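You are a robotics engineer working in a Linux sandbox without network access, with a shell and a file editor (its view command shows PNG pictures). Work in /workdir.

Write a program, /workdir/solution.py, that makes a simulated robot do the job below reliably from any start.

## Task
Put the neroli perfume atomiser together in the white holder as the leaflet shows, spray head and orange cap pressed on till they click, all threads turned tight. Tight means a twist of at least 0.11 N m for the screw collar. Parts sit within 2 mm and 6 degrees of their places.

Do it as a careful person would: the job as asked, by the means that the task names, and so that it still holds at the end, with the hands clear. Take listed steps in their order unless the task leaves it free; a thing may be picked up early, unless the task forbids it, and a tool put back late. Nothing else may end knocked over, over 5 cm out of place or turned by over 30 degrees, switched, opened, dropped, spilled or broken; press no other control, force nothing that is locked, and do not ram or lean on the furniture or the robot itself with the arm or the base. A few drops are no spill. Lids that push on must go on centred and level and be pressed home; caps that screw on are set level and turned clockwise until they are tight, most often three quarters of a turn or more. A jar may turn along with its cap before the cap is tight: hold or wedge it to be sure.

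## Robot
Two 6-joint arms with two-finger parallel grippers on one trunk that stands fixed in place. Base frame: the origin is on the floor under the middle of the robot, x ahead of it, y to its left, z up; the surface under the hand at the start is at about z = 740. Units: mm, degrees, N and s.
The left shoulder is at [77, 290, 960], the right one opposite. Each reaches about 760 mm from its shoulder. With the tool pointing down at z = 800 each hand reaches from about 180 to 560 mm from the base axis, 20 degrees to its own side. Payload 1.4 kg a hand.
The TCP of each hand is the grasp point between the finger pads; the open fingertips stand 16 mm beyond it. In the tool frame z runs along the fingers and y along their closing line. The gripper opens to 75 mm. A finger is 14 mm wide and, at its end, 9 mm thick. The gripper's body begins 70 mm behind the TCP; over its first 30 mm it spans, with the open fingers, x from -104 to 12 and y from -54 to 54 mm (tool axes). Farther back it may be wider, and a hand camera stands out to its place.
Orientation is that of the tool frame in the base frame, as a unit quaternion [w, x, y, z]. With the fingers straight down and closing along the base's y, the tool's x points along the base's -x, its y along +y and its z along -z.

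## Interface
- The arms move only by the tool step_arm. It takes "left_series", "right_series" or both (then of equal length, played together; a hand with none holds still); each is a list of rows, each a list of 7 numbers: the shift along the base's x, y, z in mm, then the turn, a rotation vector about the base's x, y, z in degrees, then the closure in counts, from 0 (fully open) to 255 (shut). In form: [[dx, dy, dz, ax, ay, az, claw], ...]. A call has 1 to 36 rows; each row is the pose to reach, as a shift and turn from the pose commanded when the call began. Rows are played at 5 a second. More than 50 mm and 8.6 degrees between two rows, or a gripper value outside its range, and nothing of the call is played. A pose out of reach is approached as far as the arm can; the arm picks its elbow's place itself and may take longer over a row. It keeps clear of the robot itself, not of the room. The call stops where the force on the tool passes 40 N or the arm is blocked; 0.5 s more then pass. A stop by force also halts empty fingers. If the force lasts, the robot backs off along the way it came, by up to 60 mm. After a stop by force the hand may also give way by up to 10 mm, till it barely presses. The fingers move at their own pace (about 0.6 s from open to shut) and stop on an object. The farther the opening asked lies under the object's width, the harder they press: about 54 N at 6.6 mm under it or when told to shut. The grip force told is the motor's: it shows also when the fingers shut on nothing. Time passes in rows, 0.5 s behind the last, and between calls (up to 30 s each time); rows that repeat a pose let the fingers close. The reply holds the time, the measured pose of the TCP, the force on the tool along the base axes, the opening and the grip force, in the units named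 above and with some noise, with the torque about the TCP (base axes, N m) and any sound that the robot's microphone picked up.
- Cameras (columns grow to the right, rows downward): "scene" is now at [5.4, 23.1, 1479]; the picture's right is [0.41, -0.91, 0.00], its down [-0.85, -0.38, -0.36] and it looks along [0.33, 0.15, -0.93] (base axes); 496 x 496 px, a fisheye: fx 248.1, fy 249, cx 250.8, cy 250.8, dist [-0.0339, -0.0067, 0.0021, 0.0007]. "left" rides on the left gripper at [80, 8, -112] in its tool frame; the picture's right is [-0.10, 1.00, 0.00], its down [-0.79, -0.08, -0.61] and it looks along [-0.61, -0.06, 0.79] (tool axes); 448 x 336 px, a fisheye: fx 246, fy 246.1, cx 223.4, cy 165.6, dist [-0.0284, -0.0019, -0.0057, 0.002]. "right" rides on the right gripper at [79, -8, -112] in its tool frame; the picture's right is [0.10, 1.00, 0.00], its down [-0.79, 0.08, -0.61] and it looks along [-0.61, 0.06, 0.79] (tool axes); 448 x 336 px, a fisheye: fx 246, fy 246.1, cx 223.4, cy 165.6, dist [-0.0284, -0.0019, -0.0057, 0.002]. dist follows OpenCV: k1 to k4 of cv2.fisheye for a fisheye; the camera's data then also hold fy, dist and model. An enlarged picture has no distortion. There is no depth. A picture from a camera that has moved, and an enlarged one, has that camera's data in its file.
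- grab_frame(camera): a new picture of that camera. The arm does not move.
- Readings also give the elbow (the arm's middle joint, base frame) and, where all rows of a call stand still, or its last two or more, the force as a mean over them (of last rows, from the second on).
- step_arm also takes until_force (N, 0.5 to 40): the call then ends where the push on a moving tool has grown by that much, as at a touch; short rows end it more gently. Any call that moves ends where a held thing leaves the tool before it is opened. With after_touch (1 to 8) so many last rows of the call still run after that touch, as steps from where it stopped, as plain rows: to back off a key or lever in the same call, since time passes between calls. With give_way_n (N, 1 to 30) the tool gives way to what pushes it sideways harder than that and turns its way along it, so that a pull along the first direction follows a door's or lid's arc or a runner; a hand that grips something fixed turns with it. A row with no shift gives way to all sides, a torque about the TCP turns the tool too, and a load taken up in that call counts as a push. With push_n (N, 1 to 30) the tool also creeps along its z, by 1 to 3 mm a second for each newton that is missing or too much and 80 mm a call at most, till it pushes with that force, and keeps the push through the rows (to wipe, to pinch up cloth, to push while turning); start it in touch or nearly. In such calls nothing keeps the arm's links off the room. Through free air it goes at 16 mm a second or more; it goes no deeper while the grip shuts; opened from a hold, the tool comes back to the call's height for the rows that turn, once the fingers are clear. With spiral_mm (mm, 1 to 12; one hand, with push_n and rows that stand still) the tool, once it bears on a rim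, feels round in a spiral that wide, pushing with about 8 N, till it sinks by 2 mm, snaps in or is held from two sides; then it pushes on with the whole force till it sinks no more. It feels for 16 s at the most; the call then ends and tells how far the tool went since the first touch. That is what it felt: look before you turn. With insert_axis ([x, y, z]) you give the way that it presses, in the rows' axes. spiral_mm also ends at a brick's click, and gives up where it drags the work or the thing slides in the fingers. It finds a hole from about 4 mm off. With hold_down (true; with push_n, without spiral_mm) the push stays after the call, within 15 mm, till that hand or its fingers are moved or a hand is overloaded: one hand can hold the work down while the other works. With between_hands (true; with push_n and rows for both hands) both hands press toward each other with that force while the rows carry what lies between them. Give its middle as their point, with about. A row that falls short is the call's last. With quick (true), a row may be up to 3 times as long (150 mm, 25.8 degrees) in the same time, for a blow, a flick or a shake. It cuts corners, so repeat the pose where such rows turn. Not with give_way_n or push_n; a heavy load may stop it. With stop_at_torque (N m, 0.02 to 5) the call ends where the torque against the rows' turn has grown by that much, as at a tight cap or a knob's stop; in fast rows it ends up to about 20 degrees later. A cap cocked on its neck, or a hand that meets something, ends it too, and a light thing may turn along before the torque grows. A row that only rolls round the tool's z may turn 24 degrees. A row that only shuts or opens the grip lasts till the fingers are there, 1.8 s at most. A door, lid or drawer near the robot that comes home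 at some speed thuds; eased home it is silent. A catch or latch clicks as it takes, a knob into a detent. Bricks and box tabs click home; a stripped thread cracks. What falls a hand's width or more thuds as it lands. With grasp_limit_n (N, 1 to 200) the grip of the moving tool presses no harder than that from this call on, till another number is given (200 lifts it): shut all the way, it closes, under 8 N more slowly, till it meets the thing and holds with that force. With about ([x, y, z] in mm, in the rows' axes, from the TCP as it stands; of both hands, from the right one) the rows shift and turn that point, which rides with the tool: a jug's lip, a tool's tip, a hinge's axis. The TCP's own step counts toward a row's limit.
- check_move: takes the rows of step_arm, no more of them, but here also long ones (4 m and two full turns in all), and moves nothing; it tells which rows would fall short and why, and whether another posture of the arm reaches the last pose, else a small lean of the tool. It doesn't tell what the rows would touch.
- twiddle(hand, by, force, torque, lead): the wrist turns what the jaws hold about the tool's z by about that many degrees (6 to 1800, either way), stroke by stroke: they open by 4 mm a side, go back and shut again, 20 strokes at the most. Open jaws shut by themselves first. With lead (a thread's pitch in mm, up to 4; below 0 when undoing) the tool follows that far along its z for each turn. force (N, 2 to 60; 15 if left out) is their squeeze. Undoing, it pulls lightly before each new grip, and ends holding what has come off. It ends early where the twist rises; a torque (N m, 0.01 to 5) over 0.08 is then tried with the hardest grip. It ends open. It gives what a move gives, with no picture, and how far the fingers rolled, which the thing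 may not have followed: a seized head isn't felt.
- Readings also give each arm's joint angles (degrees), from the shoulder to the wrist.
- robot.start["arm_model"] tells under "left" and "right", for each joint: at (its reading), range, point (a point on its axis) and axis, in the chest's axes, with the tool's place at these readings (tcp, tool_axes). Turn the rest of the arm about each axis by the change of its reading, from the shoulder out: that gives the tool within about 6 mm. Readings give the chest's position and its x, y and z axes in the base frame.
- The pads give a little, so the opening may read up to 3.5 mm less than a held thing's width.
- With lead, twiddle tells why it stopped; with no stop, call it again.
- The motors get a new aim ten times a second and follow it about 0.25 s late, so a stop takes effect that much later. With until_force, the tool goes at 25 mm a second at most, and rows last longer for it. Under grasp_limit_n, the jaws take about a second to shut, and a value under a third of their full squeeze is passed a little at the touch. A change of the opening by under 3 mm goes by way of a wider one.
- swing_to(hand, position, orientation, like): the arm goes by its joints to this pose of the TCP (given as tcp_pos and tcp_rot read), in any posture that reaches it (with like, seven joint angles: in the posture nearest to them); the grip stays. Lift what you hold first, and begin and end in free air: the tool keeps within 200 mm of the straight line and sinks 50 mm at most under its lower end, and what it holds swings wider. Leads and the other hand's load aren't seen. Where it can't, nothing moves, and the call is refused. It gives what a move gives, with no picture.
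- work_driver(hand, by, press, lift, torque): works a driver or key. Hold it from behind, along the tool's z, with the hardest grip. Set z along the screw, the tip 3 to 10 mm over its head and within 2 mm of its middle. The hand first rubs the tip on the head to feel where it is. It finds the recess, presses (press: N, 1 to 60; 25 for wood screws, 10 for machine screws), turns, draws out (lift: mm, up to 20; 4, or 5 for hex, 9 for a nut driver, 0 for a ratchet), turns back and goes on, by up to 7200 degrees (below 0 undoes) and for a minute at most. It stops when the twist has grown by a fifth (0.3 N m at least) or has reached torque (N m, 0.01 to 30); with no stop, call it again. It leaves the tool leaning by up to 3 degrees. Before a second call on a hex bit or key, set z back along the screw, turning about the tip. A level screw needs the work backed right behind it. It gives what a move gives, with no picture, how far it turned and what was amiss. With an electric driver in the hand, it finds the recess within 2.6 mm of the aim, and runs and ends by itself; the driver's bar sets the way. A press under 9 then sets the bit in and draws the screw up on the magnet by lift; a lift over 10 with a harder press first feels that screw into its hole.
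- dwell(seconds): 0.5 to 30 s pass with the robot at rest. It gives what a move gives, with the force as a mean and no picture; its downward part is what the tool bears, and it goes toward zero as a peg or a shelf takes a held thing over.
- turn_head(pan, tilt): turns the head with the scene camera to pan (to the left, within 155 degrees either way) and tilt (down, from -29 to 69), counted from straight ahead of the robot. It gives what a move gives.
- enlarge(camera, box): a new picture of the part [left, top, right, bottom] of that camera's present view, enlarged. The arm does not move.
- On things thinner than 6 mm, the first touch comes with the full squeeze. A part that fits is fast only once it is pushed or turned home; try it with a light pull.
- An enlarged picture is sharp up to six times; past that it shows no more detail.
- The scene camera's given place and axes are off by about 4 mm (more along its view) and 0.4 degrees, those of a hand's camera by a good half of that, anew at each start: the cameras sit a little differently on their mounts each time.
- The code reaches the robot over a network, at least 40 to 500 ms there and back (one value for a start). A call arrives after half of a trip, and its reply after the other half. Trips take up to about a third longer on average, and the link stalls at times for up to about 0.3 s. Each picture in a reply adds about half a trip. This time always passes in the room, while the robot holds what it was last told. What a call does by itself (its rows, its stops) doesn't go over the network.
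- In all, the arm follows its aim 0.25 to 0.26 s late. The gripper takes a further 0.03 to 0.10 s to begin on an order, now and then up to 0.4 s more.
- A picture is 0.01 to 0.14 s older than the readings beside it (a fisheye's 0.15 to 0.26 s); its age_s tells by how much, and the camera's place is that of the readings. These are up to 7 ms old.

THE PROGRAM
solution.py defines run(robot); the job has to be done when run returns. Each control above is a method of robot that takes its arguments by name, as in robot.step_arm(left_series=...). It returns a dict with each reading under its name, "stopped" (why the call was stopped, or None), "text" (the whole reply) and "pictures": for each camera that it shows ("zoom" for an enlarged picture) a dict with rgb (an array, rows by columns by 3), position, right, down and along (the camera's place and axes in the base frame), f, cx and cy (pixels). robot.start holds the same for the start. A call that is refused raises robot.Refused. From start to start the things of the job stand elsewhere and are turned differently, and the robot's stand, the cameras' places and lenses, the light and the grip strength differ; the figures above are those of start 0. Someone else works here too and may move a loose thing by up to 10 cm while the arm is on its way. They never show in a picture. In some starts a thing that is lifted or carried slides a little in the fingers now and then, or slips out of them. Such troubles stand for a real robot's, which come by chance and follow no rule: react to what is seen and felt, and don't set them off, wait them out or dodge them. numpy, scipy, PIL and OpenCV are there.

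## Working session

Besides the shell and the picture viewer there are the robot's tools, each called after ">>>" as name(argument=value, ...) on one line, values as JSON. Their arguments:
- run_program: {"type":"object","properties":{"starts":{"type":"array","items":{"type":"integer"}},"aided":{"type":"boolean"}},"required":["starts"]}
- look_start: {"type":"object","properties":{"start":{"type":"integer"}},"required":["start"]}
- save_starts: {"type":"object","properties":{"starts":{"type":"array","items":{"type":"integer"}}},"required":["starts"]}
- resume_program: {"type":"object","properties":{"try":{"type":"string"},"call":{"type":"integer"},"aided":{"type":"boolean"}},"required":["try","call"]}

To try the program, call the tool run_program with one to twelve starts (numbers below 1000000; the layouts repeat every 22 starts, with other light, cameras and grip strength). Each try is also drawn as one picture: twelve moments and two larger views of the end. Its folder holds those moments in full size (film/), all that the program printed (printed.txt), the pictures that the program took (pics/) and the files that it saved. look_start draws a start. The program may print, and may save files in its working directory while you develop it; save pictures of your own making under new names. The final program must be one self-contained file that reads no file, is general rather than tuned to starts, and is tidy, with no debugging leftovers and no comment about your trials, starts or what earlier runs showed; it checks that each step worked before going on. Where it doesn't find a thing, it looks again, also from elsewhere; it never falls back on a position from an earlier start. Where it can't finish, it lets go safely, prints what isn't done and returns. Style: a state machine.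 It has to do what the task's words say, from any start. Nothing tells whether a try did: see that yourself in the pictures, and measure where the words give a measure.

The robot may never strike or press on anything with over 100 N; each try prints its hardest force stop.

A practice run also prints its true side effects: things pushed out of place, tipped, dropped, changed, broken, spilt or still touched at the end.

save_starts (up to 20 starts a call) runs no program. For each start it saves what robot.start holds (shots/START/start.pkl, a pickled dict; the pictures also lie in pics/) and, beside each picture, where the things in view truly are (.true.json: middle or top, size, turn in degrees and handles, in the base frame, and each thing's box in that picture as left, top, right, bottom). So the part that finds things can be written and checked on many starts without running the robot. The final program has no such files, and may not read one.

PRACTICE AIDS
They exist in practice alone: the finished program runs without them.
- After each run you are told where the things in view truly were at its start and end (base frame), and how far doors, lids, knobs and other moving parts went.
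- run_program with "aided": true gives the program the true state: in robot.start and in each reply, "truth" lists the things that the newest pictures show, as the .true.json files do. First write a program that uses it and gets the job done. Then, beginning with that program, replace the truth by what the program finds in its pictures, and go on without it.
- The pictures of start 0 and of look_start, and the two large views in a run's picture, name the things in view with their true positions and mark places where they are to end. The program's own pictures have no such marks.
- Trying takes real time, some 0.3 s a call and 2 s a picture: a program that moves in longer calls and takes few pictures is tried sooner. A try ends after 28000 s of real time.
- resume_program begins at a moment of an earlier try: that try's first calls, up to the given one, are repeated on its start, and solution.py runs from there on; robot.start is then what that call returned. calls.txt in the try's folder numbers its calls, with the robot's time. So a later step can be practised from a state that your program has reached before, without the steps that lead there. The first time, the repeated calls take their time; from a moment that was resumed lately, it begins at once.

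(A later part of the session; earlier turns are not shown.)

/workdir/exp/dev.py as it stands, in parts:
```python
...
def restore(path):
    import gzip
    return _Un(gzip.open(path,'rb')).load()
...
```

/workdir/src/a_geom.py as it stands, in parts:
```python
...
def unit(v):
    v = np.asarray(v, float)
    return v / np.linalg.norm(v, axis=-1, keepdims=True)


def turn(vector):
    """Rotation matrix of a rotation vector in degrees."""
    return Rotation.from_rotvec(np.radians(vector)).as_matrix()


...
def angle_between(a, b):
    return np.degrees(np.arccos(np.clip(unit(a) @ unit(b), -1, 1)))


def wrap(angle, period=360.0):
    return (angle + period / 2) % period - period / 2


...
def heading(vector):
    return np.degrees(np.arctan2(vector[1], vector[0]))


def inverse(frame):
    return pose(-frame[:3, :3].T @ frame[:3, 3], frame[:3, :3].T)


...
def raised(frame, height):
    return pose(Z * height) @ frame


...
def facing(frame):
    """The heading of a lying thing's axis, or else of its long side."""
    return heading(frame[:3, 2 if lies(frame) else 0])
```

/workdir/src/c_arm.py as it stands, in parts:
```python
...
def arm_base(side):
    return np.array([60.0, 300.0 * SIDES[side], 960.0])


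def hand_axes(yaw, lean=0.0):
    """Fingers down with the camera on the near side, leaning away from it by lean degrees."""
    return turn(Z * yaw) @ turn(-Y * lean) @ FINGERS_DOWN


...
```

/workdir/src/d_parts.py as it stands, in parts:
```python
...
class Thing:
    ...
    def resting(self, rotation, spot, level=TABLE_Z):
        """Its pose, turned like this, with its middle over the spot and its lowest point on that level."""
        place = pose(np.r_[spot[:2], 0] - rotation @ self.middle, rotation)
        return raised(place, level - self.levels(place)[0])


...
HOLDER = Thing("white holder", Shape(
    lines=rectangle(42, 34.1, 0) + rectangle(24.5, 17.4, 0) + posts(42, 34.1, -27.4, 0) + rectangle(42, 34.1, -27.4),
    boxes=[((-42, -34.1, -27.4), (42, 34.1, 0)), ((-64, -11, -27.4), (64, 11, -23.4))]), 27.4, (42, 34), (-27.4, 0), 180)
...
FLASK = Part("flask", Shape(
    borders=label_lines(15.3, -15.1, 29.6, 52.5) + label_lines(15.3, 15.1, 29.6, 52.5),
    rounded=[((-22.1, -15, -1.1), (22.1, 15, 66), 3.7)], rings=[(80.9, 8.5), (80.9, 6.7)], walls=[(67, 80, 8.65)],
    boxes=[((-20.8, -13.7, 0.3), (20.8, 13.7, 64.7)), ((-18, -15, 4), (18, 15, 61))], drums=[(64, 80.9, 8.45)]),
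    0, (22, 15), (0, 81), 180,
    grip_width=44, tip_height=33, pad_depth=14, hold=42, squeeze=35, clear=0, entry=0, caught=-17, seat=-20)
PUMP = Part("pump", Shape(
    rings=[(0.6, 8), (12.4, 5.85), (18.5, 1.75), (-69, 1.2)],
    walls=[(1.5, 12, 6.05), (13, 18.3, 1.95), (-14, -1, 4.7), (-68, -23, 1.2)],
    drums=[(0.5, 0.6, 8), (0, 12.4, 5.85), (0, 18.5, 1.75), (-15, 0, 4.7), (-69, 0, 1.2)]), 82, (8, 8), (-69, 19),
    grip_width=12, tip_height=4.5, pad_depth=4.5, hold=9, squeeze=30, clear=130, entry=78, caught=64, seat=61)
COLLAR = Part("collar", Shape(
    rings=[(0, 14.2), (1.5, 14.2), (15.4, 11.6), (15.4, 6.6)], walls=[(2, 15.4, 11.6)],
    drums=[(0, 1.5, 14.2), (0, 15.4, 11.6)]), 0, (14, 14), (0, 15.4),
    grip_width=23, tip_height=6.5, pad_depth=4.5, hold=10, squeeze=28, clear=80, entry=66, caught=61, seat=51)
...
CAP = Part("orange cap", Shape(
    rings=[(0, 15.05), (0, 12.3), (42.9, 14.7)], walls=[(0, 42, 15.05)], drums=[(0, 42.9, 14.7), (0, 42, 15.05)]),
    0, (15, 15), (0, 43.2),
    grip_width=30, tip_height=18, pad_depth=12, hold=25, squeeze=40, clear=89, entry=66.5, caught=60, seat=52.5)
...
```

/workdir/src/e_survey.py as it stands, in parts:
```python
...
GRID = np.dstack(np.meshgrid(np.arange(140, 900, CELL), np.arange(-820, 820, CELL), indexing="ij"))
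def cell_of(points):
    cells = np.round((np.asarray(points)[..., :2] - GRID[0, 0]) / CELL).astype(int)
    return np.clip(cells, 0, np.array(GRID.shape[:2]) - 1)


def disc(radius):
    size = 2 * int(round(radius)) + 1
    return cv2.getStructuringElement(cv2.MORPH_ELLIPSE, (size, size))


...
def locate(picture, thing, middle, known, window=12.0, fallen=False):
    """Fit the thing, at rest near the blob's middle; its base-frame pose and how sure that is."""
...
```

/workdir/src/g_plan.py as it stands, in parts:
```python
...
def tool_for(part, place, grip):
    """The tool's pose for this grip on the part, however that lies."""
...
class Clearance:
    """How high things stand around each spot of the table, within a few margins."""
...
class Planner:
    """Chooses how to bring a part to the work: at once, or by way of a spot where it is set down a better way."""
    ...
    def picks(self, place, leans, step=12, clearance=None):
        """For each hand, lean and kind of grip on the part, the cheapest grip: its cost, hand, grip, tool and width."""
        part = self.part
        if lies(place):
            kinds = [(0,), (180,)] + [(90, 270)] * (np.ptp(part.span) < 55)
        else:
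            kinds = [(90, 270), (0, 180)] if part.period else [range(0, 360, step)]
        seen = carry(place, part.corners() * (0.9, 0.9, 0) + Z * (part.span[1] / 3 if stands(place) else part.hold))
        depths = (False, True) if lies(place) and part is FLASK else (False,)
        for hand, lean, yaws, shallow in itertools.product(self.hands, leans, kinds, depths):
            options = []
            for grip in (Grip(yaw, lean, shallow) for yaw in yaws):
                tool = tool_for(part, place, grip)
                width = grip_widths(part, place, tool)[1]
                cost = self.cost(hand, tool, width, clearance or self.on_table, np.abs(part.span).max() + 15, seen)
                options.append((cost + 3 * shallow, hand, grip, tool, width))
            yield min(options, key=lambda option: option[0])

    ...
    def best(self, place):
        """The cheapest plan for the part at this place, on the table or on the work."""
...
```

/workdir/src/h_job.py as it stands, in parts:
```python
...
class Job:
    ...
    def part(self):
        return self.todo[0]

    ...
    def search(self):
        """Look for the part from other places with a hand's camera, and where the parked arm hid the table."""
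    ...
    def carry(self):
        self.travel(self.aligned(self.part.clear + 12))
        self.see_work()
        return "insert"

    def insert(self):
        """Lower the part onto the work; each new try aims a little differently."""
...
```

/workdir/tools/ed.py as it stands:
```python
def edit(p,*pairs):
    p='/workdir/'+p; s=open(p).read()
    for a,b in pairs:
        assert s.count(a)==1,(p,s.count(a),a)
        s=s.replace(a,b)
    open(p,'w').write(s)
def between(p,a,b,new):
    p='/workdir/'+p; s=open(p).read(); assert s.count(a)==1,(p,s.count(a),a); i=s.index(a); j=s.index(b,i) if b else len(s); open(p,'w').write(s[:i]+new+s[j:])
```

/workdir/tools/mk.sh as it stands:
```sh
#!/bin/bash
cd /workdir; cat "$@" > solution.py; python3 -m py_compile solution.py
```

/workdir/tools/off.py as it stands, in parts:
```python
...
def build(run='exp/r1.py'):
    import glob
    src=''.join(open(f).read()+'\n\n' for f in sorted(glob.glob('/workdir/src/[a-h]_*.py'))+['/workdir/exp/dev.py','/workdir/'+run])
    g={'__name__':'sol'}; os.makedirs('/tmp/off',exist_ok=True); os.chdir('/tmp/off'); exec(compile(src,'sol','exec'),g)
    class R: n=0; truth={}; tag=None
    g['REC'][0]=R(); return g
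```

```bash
            rise, lean = (0.3, 0.1) if not lies(expected) and not self.on_work(expected) else (unsure / 3, unsure / 2)
            place = hand.look_at(part, self.places, doubt_of(expected, unsure, unsure, rise, lean, lean, unsure),
                                 fallen=part in self.fallen)
            if place is None:
                self.misses.append((part, carry(self.places.pop(part), part.middle)[:2]))
                raise Trouble(f"the {part.name} isn't where it was seen")
            if stands(place) and stands(expected) and not self.on_work(expected):
                place = upright((*place[:2, 3], expected[2, 3]), facing(place))
                if part is PUMP:
                    self.places[STAND][:2, 3] = place[:2, 3]
            self.places[part] = place
            if angle_between(place[:3, 2], expected[:3, 2]) > 45:
                return "plan"
            tool = tool_for(part, place, grip)
            self.travel(raised(tool, part.levels(place)[1] + 10 - tool[2, 3] - tips_level(tool[:3, :3])), within=2.5)
        return "grasp"

    def grasp(self):
        hand, part, place = self.hand, self.part, self.places[self.part]
        goal = tool_for(part, place, self.choice.grip)
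        narrowest, widest = grip_widths(part, place, goal)
        hand.open(min(widest + 2 * SPARE, 75))
        hand.lower(goal)
        log('at grasp', twist_of(inverse(goal) @ hand.tool))
        if hand.tool[2, 3] > goal[2, 3] + max(4, 0.5 * part.pad_depth):
            raise Trouble(f"the fingers met something beside the {part.name}")
        hand.shut(part.squeeze)
        if not narrowest - 3.5 < hand.width < widest + 1.6:
            raise Trouble(f"the fingers didn't close on the {part.name}")
        hand.held, hand.grip, hand.held_width, hand.clicked = part, inverse(hand.tool) @ place, hand.width, False
        hand.grip[1, 3] -= carry(hand.grip, part.middle)[1]
        self.see_held()
        if self.on_work(place):
            return "judge"
        hand.lift(14 - part.span[0] * stands(place))
        return "carry" if self.choice.spot is None else "set_down"

    def set_down(self):
        """Put the part on the chosen spot of the table."""
        hand, part, choice = self.hand, self.part, self.choice
        self.travel(raised(set_down_pose(part, hand.grip, choice.yaw, choice.lean, choice.spot), 25))
        hand.look_at_held(self.places)
        hand.lower(raised(set_down_pose(part, hand.grip, choice.yaw, choice.lean, choice.spot), -6), step=4)
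        self.places[part] = hand.tool @ hand.grip
        self.fallen[part] = carry(self.places[part], part.middle)
        log('set down', part.levels(self.places[part]), tilt_of(self.places[part]))
        self.let_go()
        return "survey"

    def carry(self):
        self.travel(self.aligned(self.part.clear + 12))
        self.see_work()
        return "insert"

    def insert(self):
        """Lower the part onto the work; each new try aims a little differently."""
        hand, part = self.hand, self.part
        before = self.attempt("insert", 12)
        shift = turn(Z * (self.choice.yaw + 144 * before))[:2, 0] * 0.15 * before
        above = self.aligned(part.entry + 4, shift)
        if hand.tool[2, 3] > above[2, 3] + 10:
            hand.reach(self.aligned(part.clear + 5), within=2, pace=10, tries=3)
            hand.lower(above)
        hand.reach(above, within=1.2, pace=10, tries=3)
        self.see_work()
        log('hover', twist_of(inverse(self.places[HOLDER]) @ hand.tool @ hand.grip))
        hand.reach(self.aligned(part.entry + 2.5, shift), within=0.9, pace=10)
        hand.lower(self.aligned(part.seat - 5, shift), step=3.5, urge=1.5)
        hand.stay(push=1)
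        return "judge"

    def judge(self):
        """See whether the held part has entered its fit."""
        part = self.part
        off, height = self.see_work()
        log('inserted', off, twist_of(inverse(self.places[HOLDER]) @ self.hand.tool @ self.hand.grip), 'pump', twist_of(inverse(self.places[HOLDER]) @ self.places.get(PUMP, np.eye(4)))[:2])
        if not self.hand.clicked and (height > part.caught or off > (4 if part in (FLASK, PUMP) else 2.2)):
            return "back_off"
        self.places[part], self.fastened = raised(self.places[HOLDER], height), part in (FLASK, PUMP)
        return {COLLAR: "screw", HEAD: "press", CAP: "press"}.get(part, "release")

    def back_off(self):
        """Lift the part straight off the work, for another try."""
        hand, part = self.hand, self.part
        place = (hand.tool @ hand.grip)[:3, 3]
        height = part.clear if np.linalg.norm(place[:2] - self.axis) > 5 else part.entry
        hand.stay(push=0)
        hand.lift(max(self.places[HOLDER][2, 3] + height + 5 - place[2], 4))
        return "insert"

    def screw(self):
        """Turn the collar, stroke by stroke, till it is down on its seat and the twist has risen."""
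        hand, place, now_lean = self.hand, self.places[COLLAR], self.choice.lean
        hand.held = None
        clearance = self.clearance(*self.fitted, COLLAR)
        lean, yaws = plan_strokes(hand, place, clearance)
        if len(yaws) < 3:
            raise Hopeless("there is no room to turn the collar")
        log('strokes', lean, yaws[0], yaws[-1])
        now = stroke_yaws(hand, place, now_lean, self.choice.yaw, clearance) or [self.choice.yaw]
        for _ in range(6 + 300 // len(yaws)):
            tight = self.stroke(now)
            hand.open(40)
            height = self.see_fitted()
            log('stroke', tight, height, self.robot.truth.get('screw collar', {}).get('yaw'), self.robot.truth.get('screw collar', {}).get('centre'))
            if tight and height is not None and height < COLLAR.seat + 1.2:
                self.fastened = True
                return "release"
            yaw = heading(hand.tool[:3, 1]) - 90
            back = wrap(yaws[0] - yaw - 60) + 60
            shares = np.linspace(0, 1, int(np.hypot(back, lean - now_lean) / 7) + 3)[1:]
            hand.follow([tool_on(COLLAR, place, yaw + back * share, now_lean + (lean - now_lean) * share) for share in shares])
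            now_lean, now = lean, yaws
            hand.reach(tool_on(COLLAR, place, yaws[0], lean), within=2, tries=2)
            hand.shut(COLLAR.squeeze)
            if abs(hand.width - COLLAR.grip_width) > 4:
                raise Trouble("the fingers didn't close on the collar")
        raise Trouble("the collar doesn't get tight")

    def press(self):
        """Push harder, step by step, till the part clicks."""
        hand, start = self.hand, self.hand.reading
        for push in (7, 11, 15, 19, 23):
            if hand.clicked or np.linalg.norm((hand.reading - start)[:2, 3]) > 2 + push / 4:
                break
            if hand.play([start] * 5, push=push)["stopped"]:
                break
        hand.stay(push=1)
        log('pressed', push, hand.clicked)
        self.fastened = hand.clicked
        return "release" if self.fastened else "back_off"

    def release(self):
        self.let_go()
        return "verify"

    def verify(self):
        """With the fingers clear, see that the part sits on its seat."""
        part = self.part
        height = self.see_fitted()
        log('placed', part.name, height)
        if height is None:
            self.fallen[part] = self.places.pop(part)[:3, 3]
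            return "survey"
        if height > part.seat + 2.6 or not (self.fastened or part in (FLASK, PUMP)):
            return "plan"
        self.todo.pop(0)
        self.fastened = False
        for hand in self.hands:
            hand.shunned.clear()
        return "survey" if self.todo else "finish"

    def regain(self):
        """Get clear after a trouble, and go on from what can be seen and felt."""
        hand, part = self.hand, self.part
        self.attempt("recover", 14)
        if hand is None:
            return "survey" if HOLDER in self.places else "start"
        hand.shunned.append(hand.tool)
        if hand.holding and not hand.clicked:
            hand.stay(push=0)
            hand.lift(30)
            if self.attempt("carry", 6) == 0 or part is PUMP:
                return "carry" if self.choice.spot is None else "set_down"
            return "put_aside"
        self.fastened |= hand.holding
        over_work = np.linalg.norm(hand.tool[:2, 3] - self.axis) < 35 and hand.anchored
        if hand.held or hand.width < 70:
            self.fallen[part] = hand.tool[:3, 3]
        if hand.held:
            self.places.pop(part, None)
        hand.open(min(hand.width + 2 * SPARE, 75) if hand.width > 10 else 40)
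        hand.lift(max(CARRY_Z + 20 - hand.tool[2, 3], 20))
        if over_work and part in self.fallen:
            self.places[part] = raised(self.places[HOLDER], part.seat + 2)
            return "verify"
        return "survey"

    def put_aside(self):
        """Choose a bare spot of the table for the held part."""
        hand, planner = self.hand, self.planner()
        lean = self.choice.grip.lean
        options = list(planner.set_downs(hand, hand.grip, hand.width, lean))
        if not options:
            raise Hopeless(f"there is no room to put the {self.part.name} down")
        _, yaw, spot = min(options, key=lambda option: option[0])
        self.choice = self.choice._replace(yaw=yaw, lean=lean, spot=spot)
        return "set_down"

    def finish(self):
        self.park()
        return None
EOF
cat > exp/r1.py <<'EOF'
def run(robot):
    REC[0]=robot=Rec(robot)
    job=Job(robot); state='start'
    try:
        while state:
            checkpoint(job,state)
            try: state=getattr(job,state)()
            except Trouble as e: log('TROUBLE',e); print(robot.n,str(e)[:70]); state='regain'
    except Hopeless as e: print(robot.n,'HOPELESS',e); log('HOPELESS',e)
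    except Exception: log(traceback.format_exc()); print(traceback.format_exc()[-200:])
EOF
cat > /tmp/a.py <<'EOF'
from fits import *
import time
ims=[]
for k in ('015_start7','015_start10','015_start2','015_start9','014_start4'):
    best=None
    for l in locs(k):
        t=l['truth']
        if t and t['tilt']>20 and np.linalg.norm(np.array(t['centre'][:2])-l['middle'][:2])<40: best=l
    l=best; P=Picture(l['pic']); t0=time.time(); part=l['thing']
    known={a:b for a,b in l['known'].items() if a is not part}
    if k=='015_start9': known={HOLDER:upright((421,-315,767.4),45)}
    f,w=locate_part(P,part,l['middle'],known,True)
    place=f[part]; print(k,l['truth']['centre'],carry(place,part.middle).round(1),'tilt %.1f facing %.1f worth %.2f t %.1f'%(tilt_of(place),facing(place),w,time.time()-t0))
    im=cv2.resize(P.rgb.astype(np.uint8),None,fx=2,fy=2,interpolation=cv2.INTER_CUBIC)
    for u,v in visible_edges(P,part.shape,inverse(P.pose)@place,spacing=3)[1]: cv2.circle(im,(int(2*u+1),int(2*v+1)),1,(0,255,0),-1)
    u,v=2*P.pixels_of(np.array(l['truth']['centre'])).astype(int)
    ims.append(np.pad(im,((160,160),(160,160),(0,0)))[v:v+320,u:u+320])
while len(ims)%3: ims.append(ims[0]*0)
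cv2.imwrite('/tmp/a.png',np.vstack([np.hstack(ims[i:i+3]) for i in range(0,len(ims),3)])[:,:,::-1])
EOF
tools/py /tmp/a.py
```

```text
015_start7 [296.0, -381.0, 755.0] [ 292.2 -376.6  755.2] tilt 89.5 facing -36.6 worth 0.71 t 0.8
015_start10 [374.0, -558.0, 755.0] [ 373.7 -559.9  755. ] tilt 89.9 facing -8.8 worth 0.86 t 0.8
015_start2 [503.0, -234.0, 755.0] [ 505.7 -234.4  756.2] tilt 91.0 facing -179.0 worth 0.70 t 3.4
015_start9 [536.0, -153.0, 762.0] [ 545.6 -154.5  762.3] tilt 89.7 facing -136.8 worth 0.80 t 3.0
014_start4 [416.0, 4.0, 762.0] [410.9   0.2 762.1] tilt 89.9 facing -91.2 worth 0.66 t 3.5
```

View /tmp/a.png

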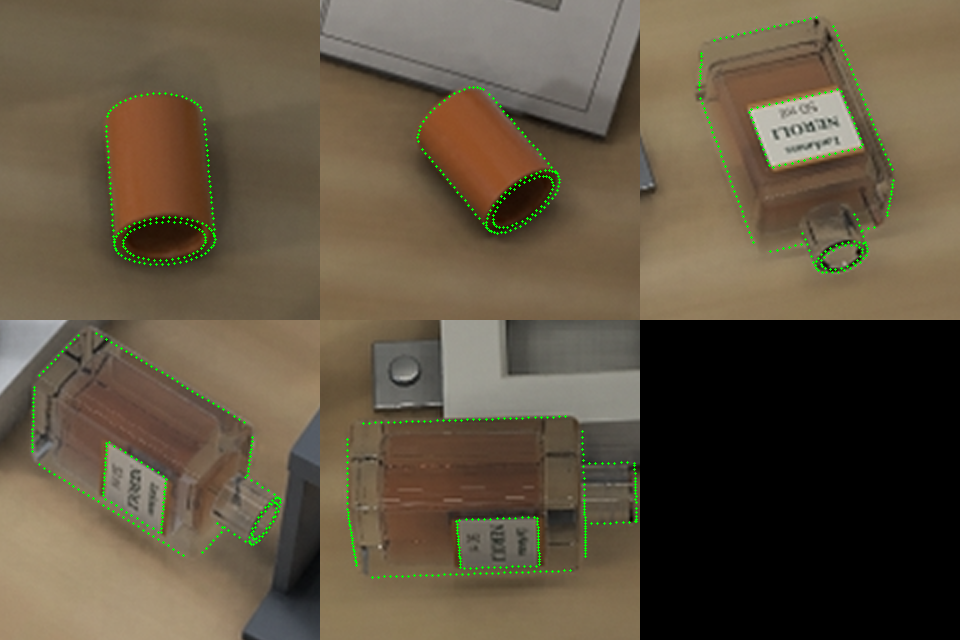

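```bash
cd /workdir
cat tools/off.py; ls runs/015_start7/ck* | tail -4;  ls runs/015_start2/ck* | tail -4; ls runs/015_start10/ck* | tail -3;  ls runs/014_start4/ck* | tail -3
```

```text
# offline: load a dev build + checkpoint
import numpy as np, os, sys
def build(run='exp/r1.py'):
    import glob
    src=''.join(open(f).read()+'\n\n' for f in sorted(glob.glob('/workdir/src/[a-h]_*.py'))+['/workdir/exp/dev.py','/workdir/'+run])
    g={'__name__':'sol'}; os.makedirs('/tmp/off',exist_ok=True); os.chdir('/tmp/off'); exec(compile(src,'sol','exec'),g)
    class R: n=0; truth={}; tag=None
    g['REC'][0]=R(); return g
runs/015_start7/ck_308_carry.pk
runs/015_start7/ck_311_regain.pk
runs/015_start7/ck_314_survey.pk
runs/015_start7/ck_323_search.pk
runs/015_start2/ck_072_carry.pk
runs/015_start2/ck_077_regain.pk
runs/015_start2/ck_081_survey.pk
runs/015_start2/ck_097_search.pk
runs/015_start10/ck_316_regain.pk
runs/015_start10/ck_319_survey.pk
runs/015_start10/ck_328_search.pk
runs/014_start4/ck_068_plan.pk
runs/014_start4/ck_072_survey.pk
runs/014_start4/ck_087_search.pk
```

```bash
cd /workdir; cat > /tmp/p.py <<'EOF'
import off,time,sys
g=off.build(); globals().update({k:v for k,v in g.items() if k!='__name__'})
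def load(p):
    j=restore('/workdir/runs/'+p)
    h=j.places[HOLDER]
    sp=GRID[::20,::20].reshape(-1,2); loc=carry(inverse(h),np.c_[sp,0*sp[:,0]])
    c=cell_of(sp); free=cv2.dilate(j.others,disc(20))[c[:,0],c[:,1]]<741
    j.spots=sp[free&(np.abs(loc[:,1])<170)]
    for hd in j.hands: hd.shunned=[]
    return j
def chain(j,part,place,maxn=4):
    out=[]
    for n in range(maxn):
        t=time.time(); pl=Planner(j.hands,part,j.places,j.others,j.spots).best(place)
        if pl is None: out.append('none'); break
        tool=tool_for(part,place,pl.grip); b=heading(tool[:3,3]-arm_base(pl.hand.side))
        s='%.0f %s yaw%+.0f lean%d%s -> lean%.0f'%(pl.cost,pl.hand.side[0],wrap(facing(place)+pl.grip.yaw-b),pl.grip.lean,'s'*pl.grip.shallow,pl.lean)
        if pl.spot is None: out.append(s+' FIT (%.1fs)'%(time.time()-t)); break
        held=inverse(tool)@place; R=hand_axes(pl.yaw,pl.lean)@held[:3,:3]
        tl=angle_between(R[:,2],Z); aim=round(tl/90)*90
        ax=np.cross(Z,R[:,2]); R=turn(unit(ax+1e-9)*(aim-tl))@R
        place=part.resting(R,pl.spot)
        out.append(s+' askew%+.0f at %s tilt %.0f (%.1fs)'%(wrap(pl.yaw-heading(pl.spot-arm_base(pl.hand.side)[:2])),pl.spot,tl,time.time()-t))
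    return ' | '.join(out)
def lying(part,xy,f,roll=0): return part.resting(turn(Z*f)@turn(Y*90)@turn(Z*roll),xy)
if __name__=='__main__':
    j=load('015_start7/ck_323_search.pk'); j.others[np.linalg.norm(GRID-(296,-381),axis=2)<60]=740
    print(chain(j,CAP,lying(CAP,(292,-377),-37)))
    print(chain(j,CAP,CAP.resting(turn(Y*180),(292,-377))))
    j=load('015_start10/ck_328_search.pk'); j.others[np.linalg.norm(GRID-(374,-558),axis=2)<50]=740
    print(chain(j,CAP,lying(CAP,(374,-560),-9)))
    j=load('015_start2/ck_097_search.pk'); j.others[np.linalg.norm(GRID-(505,-234),axis=2)<70]=740; j.places.pop(FLASK,0)
    print(chain(j,FLASK,lying(FLASK,(505,-234),-179,90)))
    j.places[FLASK]=raised(j.places[HOLDER],-20); j.places[PUMP]=raised(j.places[HOLDER],61)
    print('collar',chain(j,COLLAR,j.places[COLLAR]))
    j=load('014_start4/ck_087_search.pk'); j.others[np.linalg.norm(GRID-(411,0),axis=2)<70]=740; j.places.pop(FLASK,0)
    print(chain(j,FLASK,lying(FLASK,(411,0),-91,0)))
EOF
tools/py /tmp/p.py
```

```text
Traceback (most recent call last):
  File "/tmp/p.py", line 28, in <module>
    print(chain(j,CAP,lying(CAP,(292,-377),-37)))
          ~~~~~^^^^^^^^^^^^^^^^^^^^^^^^^^^^^^^^^
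  File "/tmp/p.py", line 14, in chain
    t=time.time(); pl=Planner(j.hands,part,j.places,j.others,j.spots).best(place)
                      ~~~~~~~~~~~~~~~~~~~~~~~~~~~~~~~~~~~~~~~~~~~~~~~~~~~~^^^^^^^
  File "sol", line 1370, in best
  File "sol", line 1308, in direct
  File "sol", line 1277, in picks
TypeError: can't multiply sequence by non-int of type 'numpy.bool'
```

```bash
cd /workdir; tools/py - <<'EOF'
from ed import *
edit('src/g_plan.py',("[(0,), (180,)] + [(90, 270)] * (np.ptp(part.span) < 55)","[(0,), (180,)] + ([(90, 270)] if np.ptp(part.span) < 55 else [])"))
EOF
tools/py /tmp/p.py
```

```text
17 r yaw-18 lean-33 -> lean50 askew+0 at [ 420. -180.] tilt 7 (4.8s) | 1 r yaw-0 lean15 -> lean15 FIT (0.8s)
29 r yaw-54 lean45 -> lean-34 askew-100 at [ 300. -260.] tilt 101 (6.9s) | 14 r yaw+79 lean-38 -> lean50 askew+0 at [ 420. -180.] tilt 2 (3.0s) | 1 r yaw-0 lean15 -> lean15 FIT (0.8s)
124 r yaw+30 lean-14 -> lean-14 askew+75 at [ 380. -220.] tilt 90 (5.0s) | 15 r yaw+74 lean-38 -> lean50 askew+25 at [ 380. -420.] tilt 2 (4.0s) | 1 r yaw+1 lean15 -> lean15 FIT (0.8s)
21 r yaw-7 lean51s -> lean-34 askew-75 at [ 380. -260.] tilt 5 (3.3s) | 4 r yaw-75 lean22 -> lean22 FIT (0.2s)
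collar 117 r yaw-22 lean51 -> lean50 askew+0 at [460. -20.] tilt 1 (3.8s) | 2 r yaw-0 lean22 -> lean22 FIT (0.8s)
19 r yaw+49 lean51s -> lean-34 askew+75 at [ 300. -140.] tilt 5 (4.4s) | 2 r yaw-15 lean22 -> lean22 FIT (0.2s)
```

```bash
cd /workdir; cat > /tmp/a.py <<'EOF'
import sys; sys.path.insert(0,'/tmp')
from p import *
ims=[]
for p in ('015_start10/ck_328_search.pk','015_start2/ck_097_search.pk'):
    j=load(p); c=Clearance(j.others,j.places).maps[0]
    im=cv2.applyColorMap(np.clip((c-740)*2,0,255).astype(np.uint8),cv2.COLORMAP_JET)
    for s in j.spots: cv2.circle(im,tuple(int(v) for v in cell_of(s)[::-1]),1,(255,255,255),-1)
    ims.append(im[::-1,::-1][:,200:])
s=cv2.imread('/workdir/runs/015_start10/film.png')[600:1000,:640]
cv2.imwrite('/tmp/a.png',np.vstack([np.hstack(ims),np.pad(s,((0,0),(0,600),(0,0)))]))
EOF
tools/py /tmp/a.py
```

```text
(no output)
```

View /tmp/a.png

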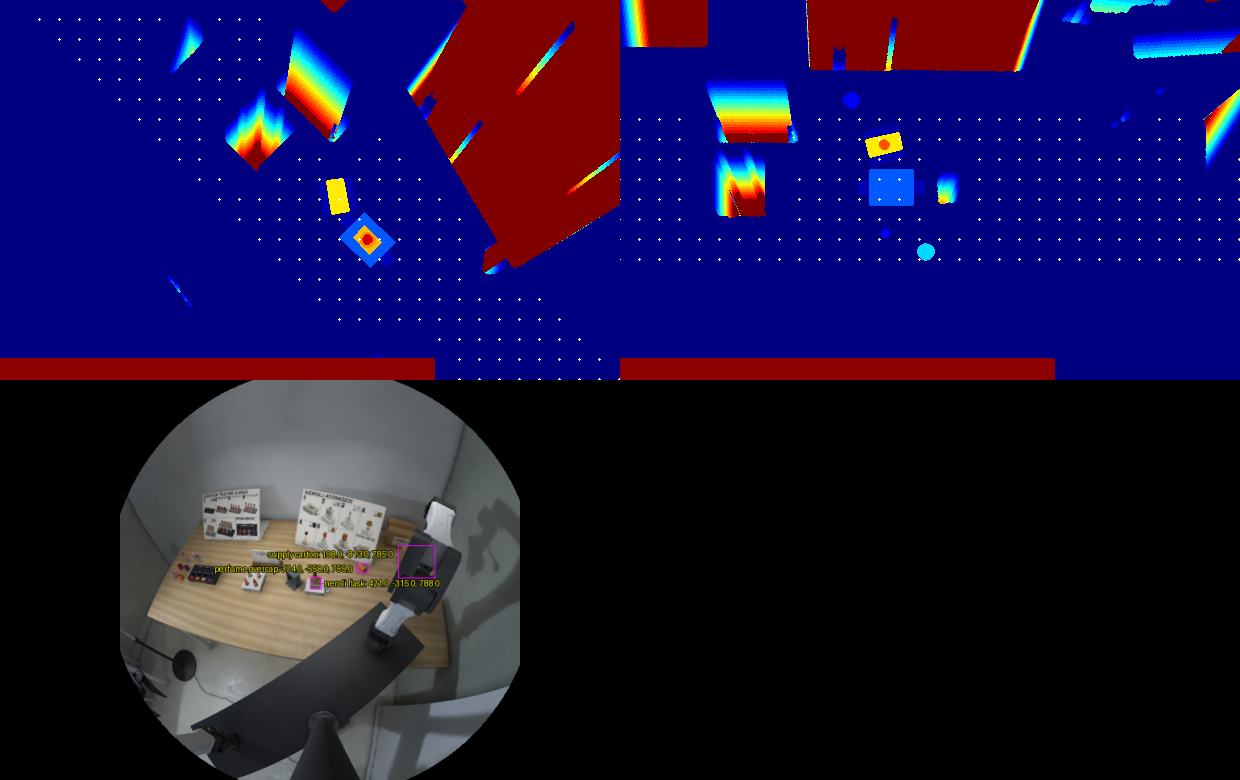

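```bash
cd /workdir && ls && wc -l src/*.py && cat tools/dev.sh && cat exp/r1.py
```

```text
__pycache__
exp
pics
runs
shots
solution.py
src
start0
tools
  111 src/a_geom.py
  258 src/b_vision.py
   66 src/c_arm.py
  126 src/d_parts.py
  259 src/e_survey.py
  305 src/f_hand.py
  269 src/g_plan.py
  451 src/h_job.py
 1845 total
#!/bin/bash
cd /workdir; tools/mk.sh src/[a-h]_*.py exp/dev.py "$@"
def run(robot):
    REC[0]=robot=Rec(robot)
    job=Job(robot); state='start'
    try:
        while state:
            checkpoint(job,state)
            try: state=getattr(job,state)()
            except Trouble as e: log('TROUBLE',e); print(robot.n,str(e)[:70]); state='regain'
    except Hopeless as e: print(robot.n,'HOPELESS',e); log('HOPELESS',e)
    except Exception: log(traceback.format_exc()); print(traceback.format_exc()[-200:])
```

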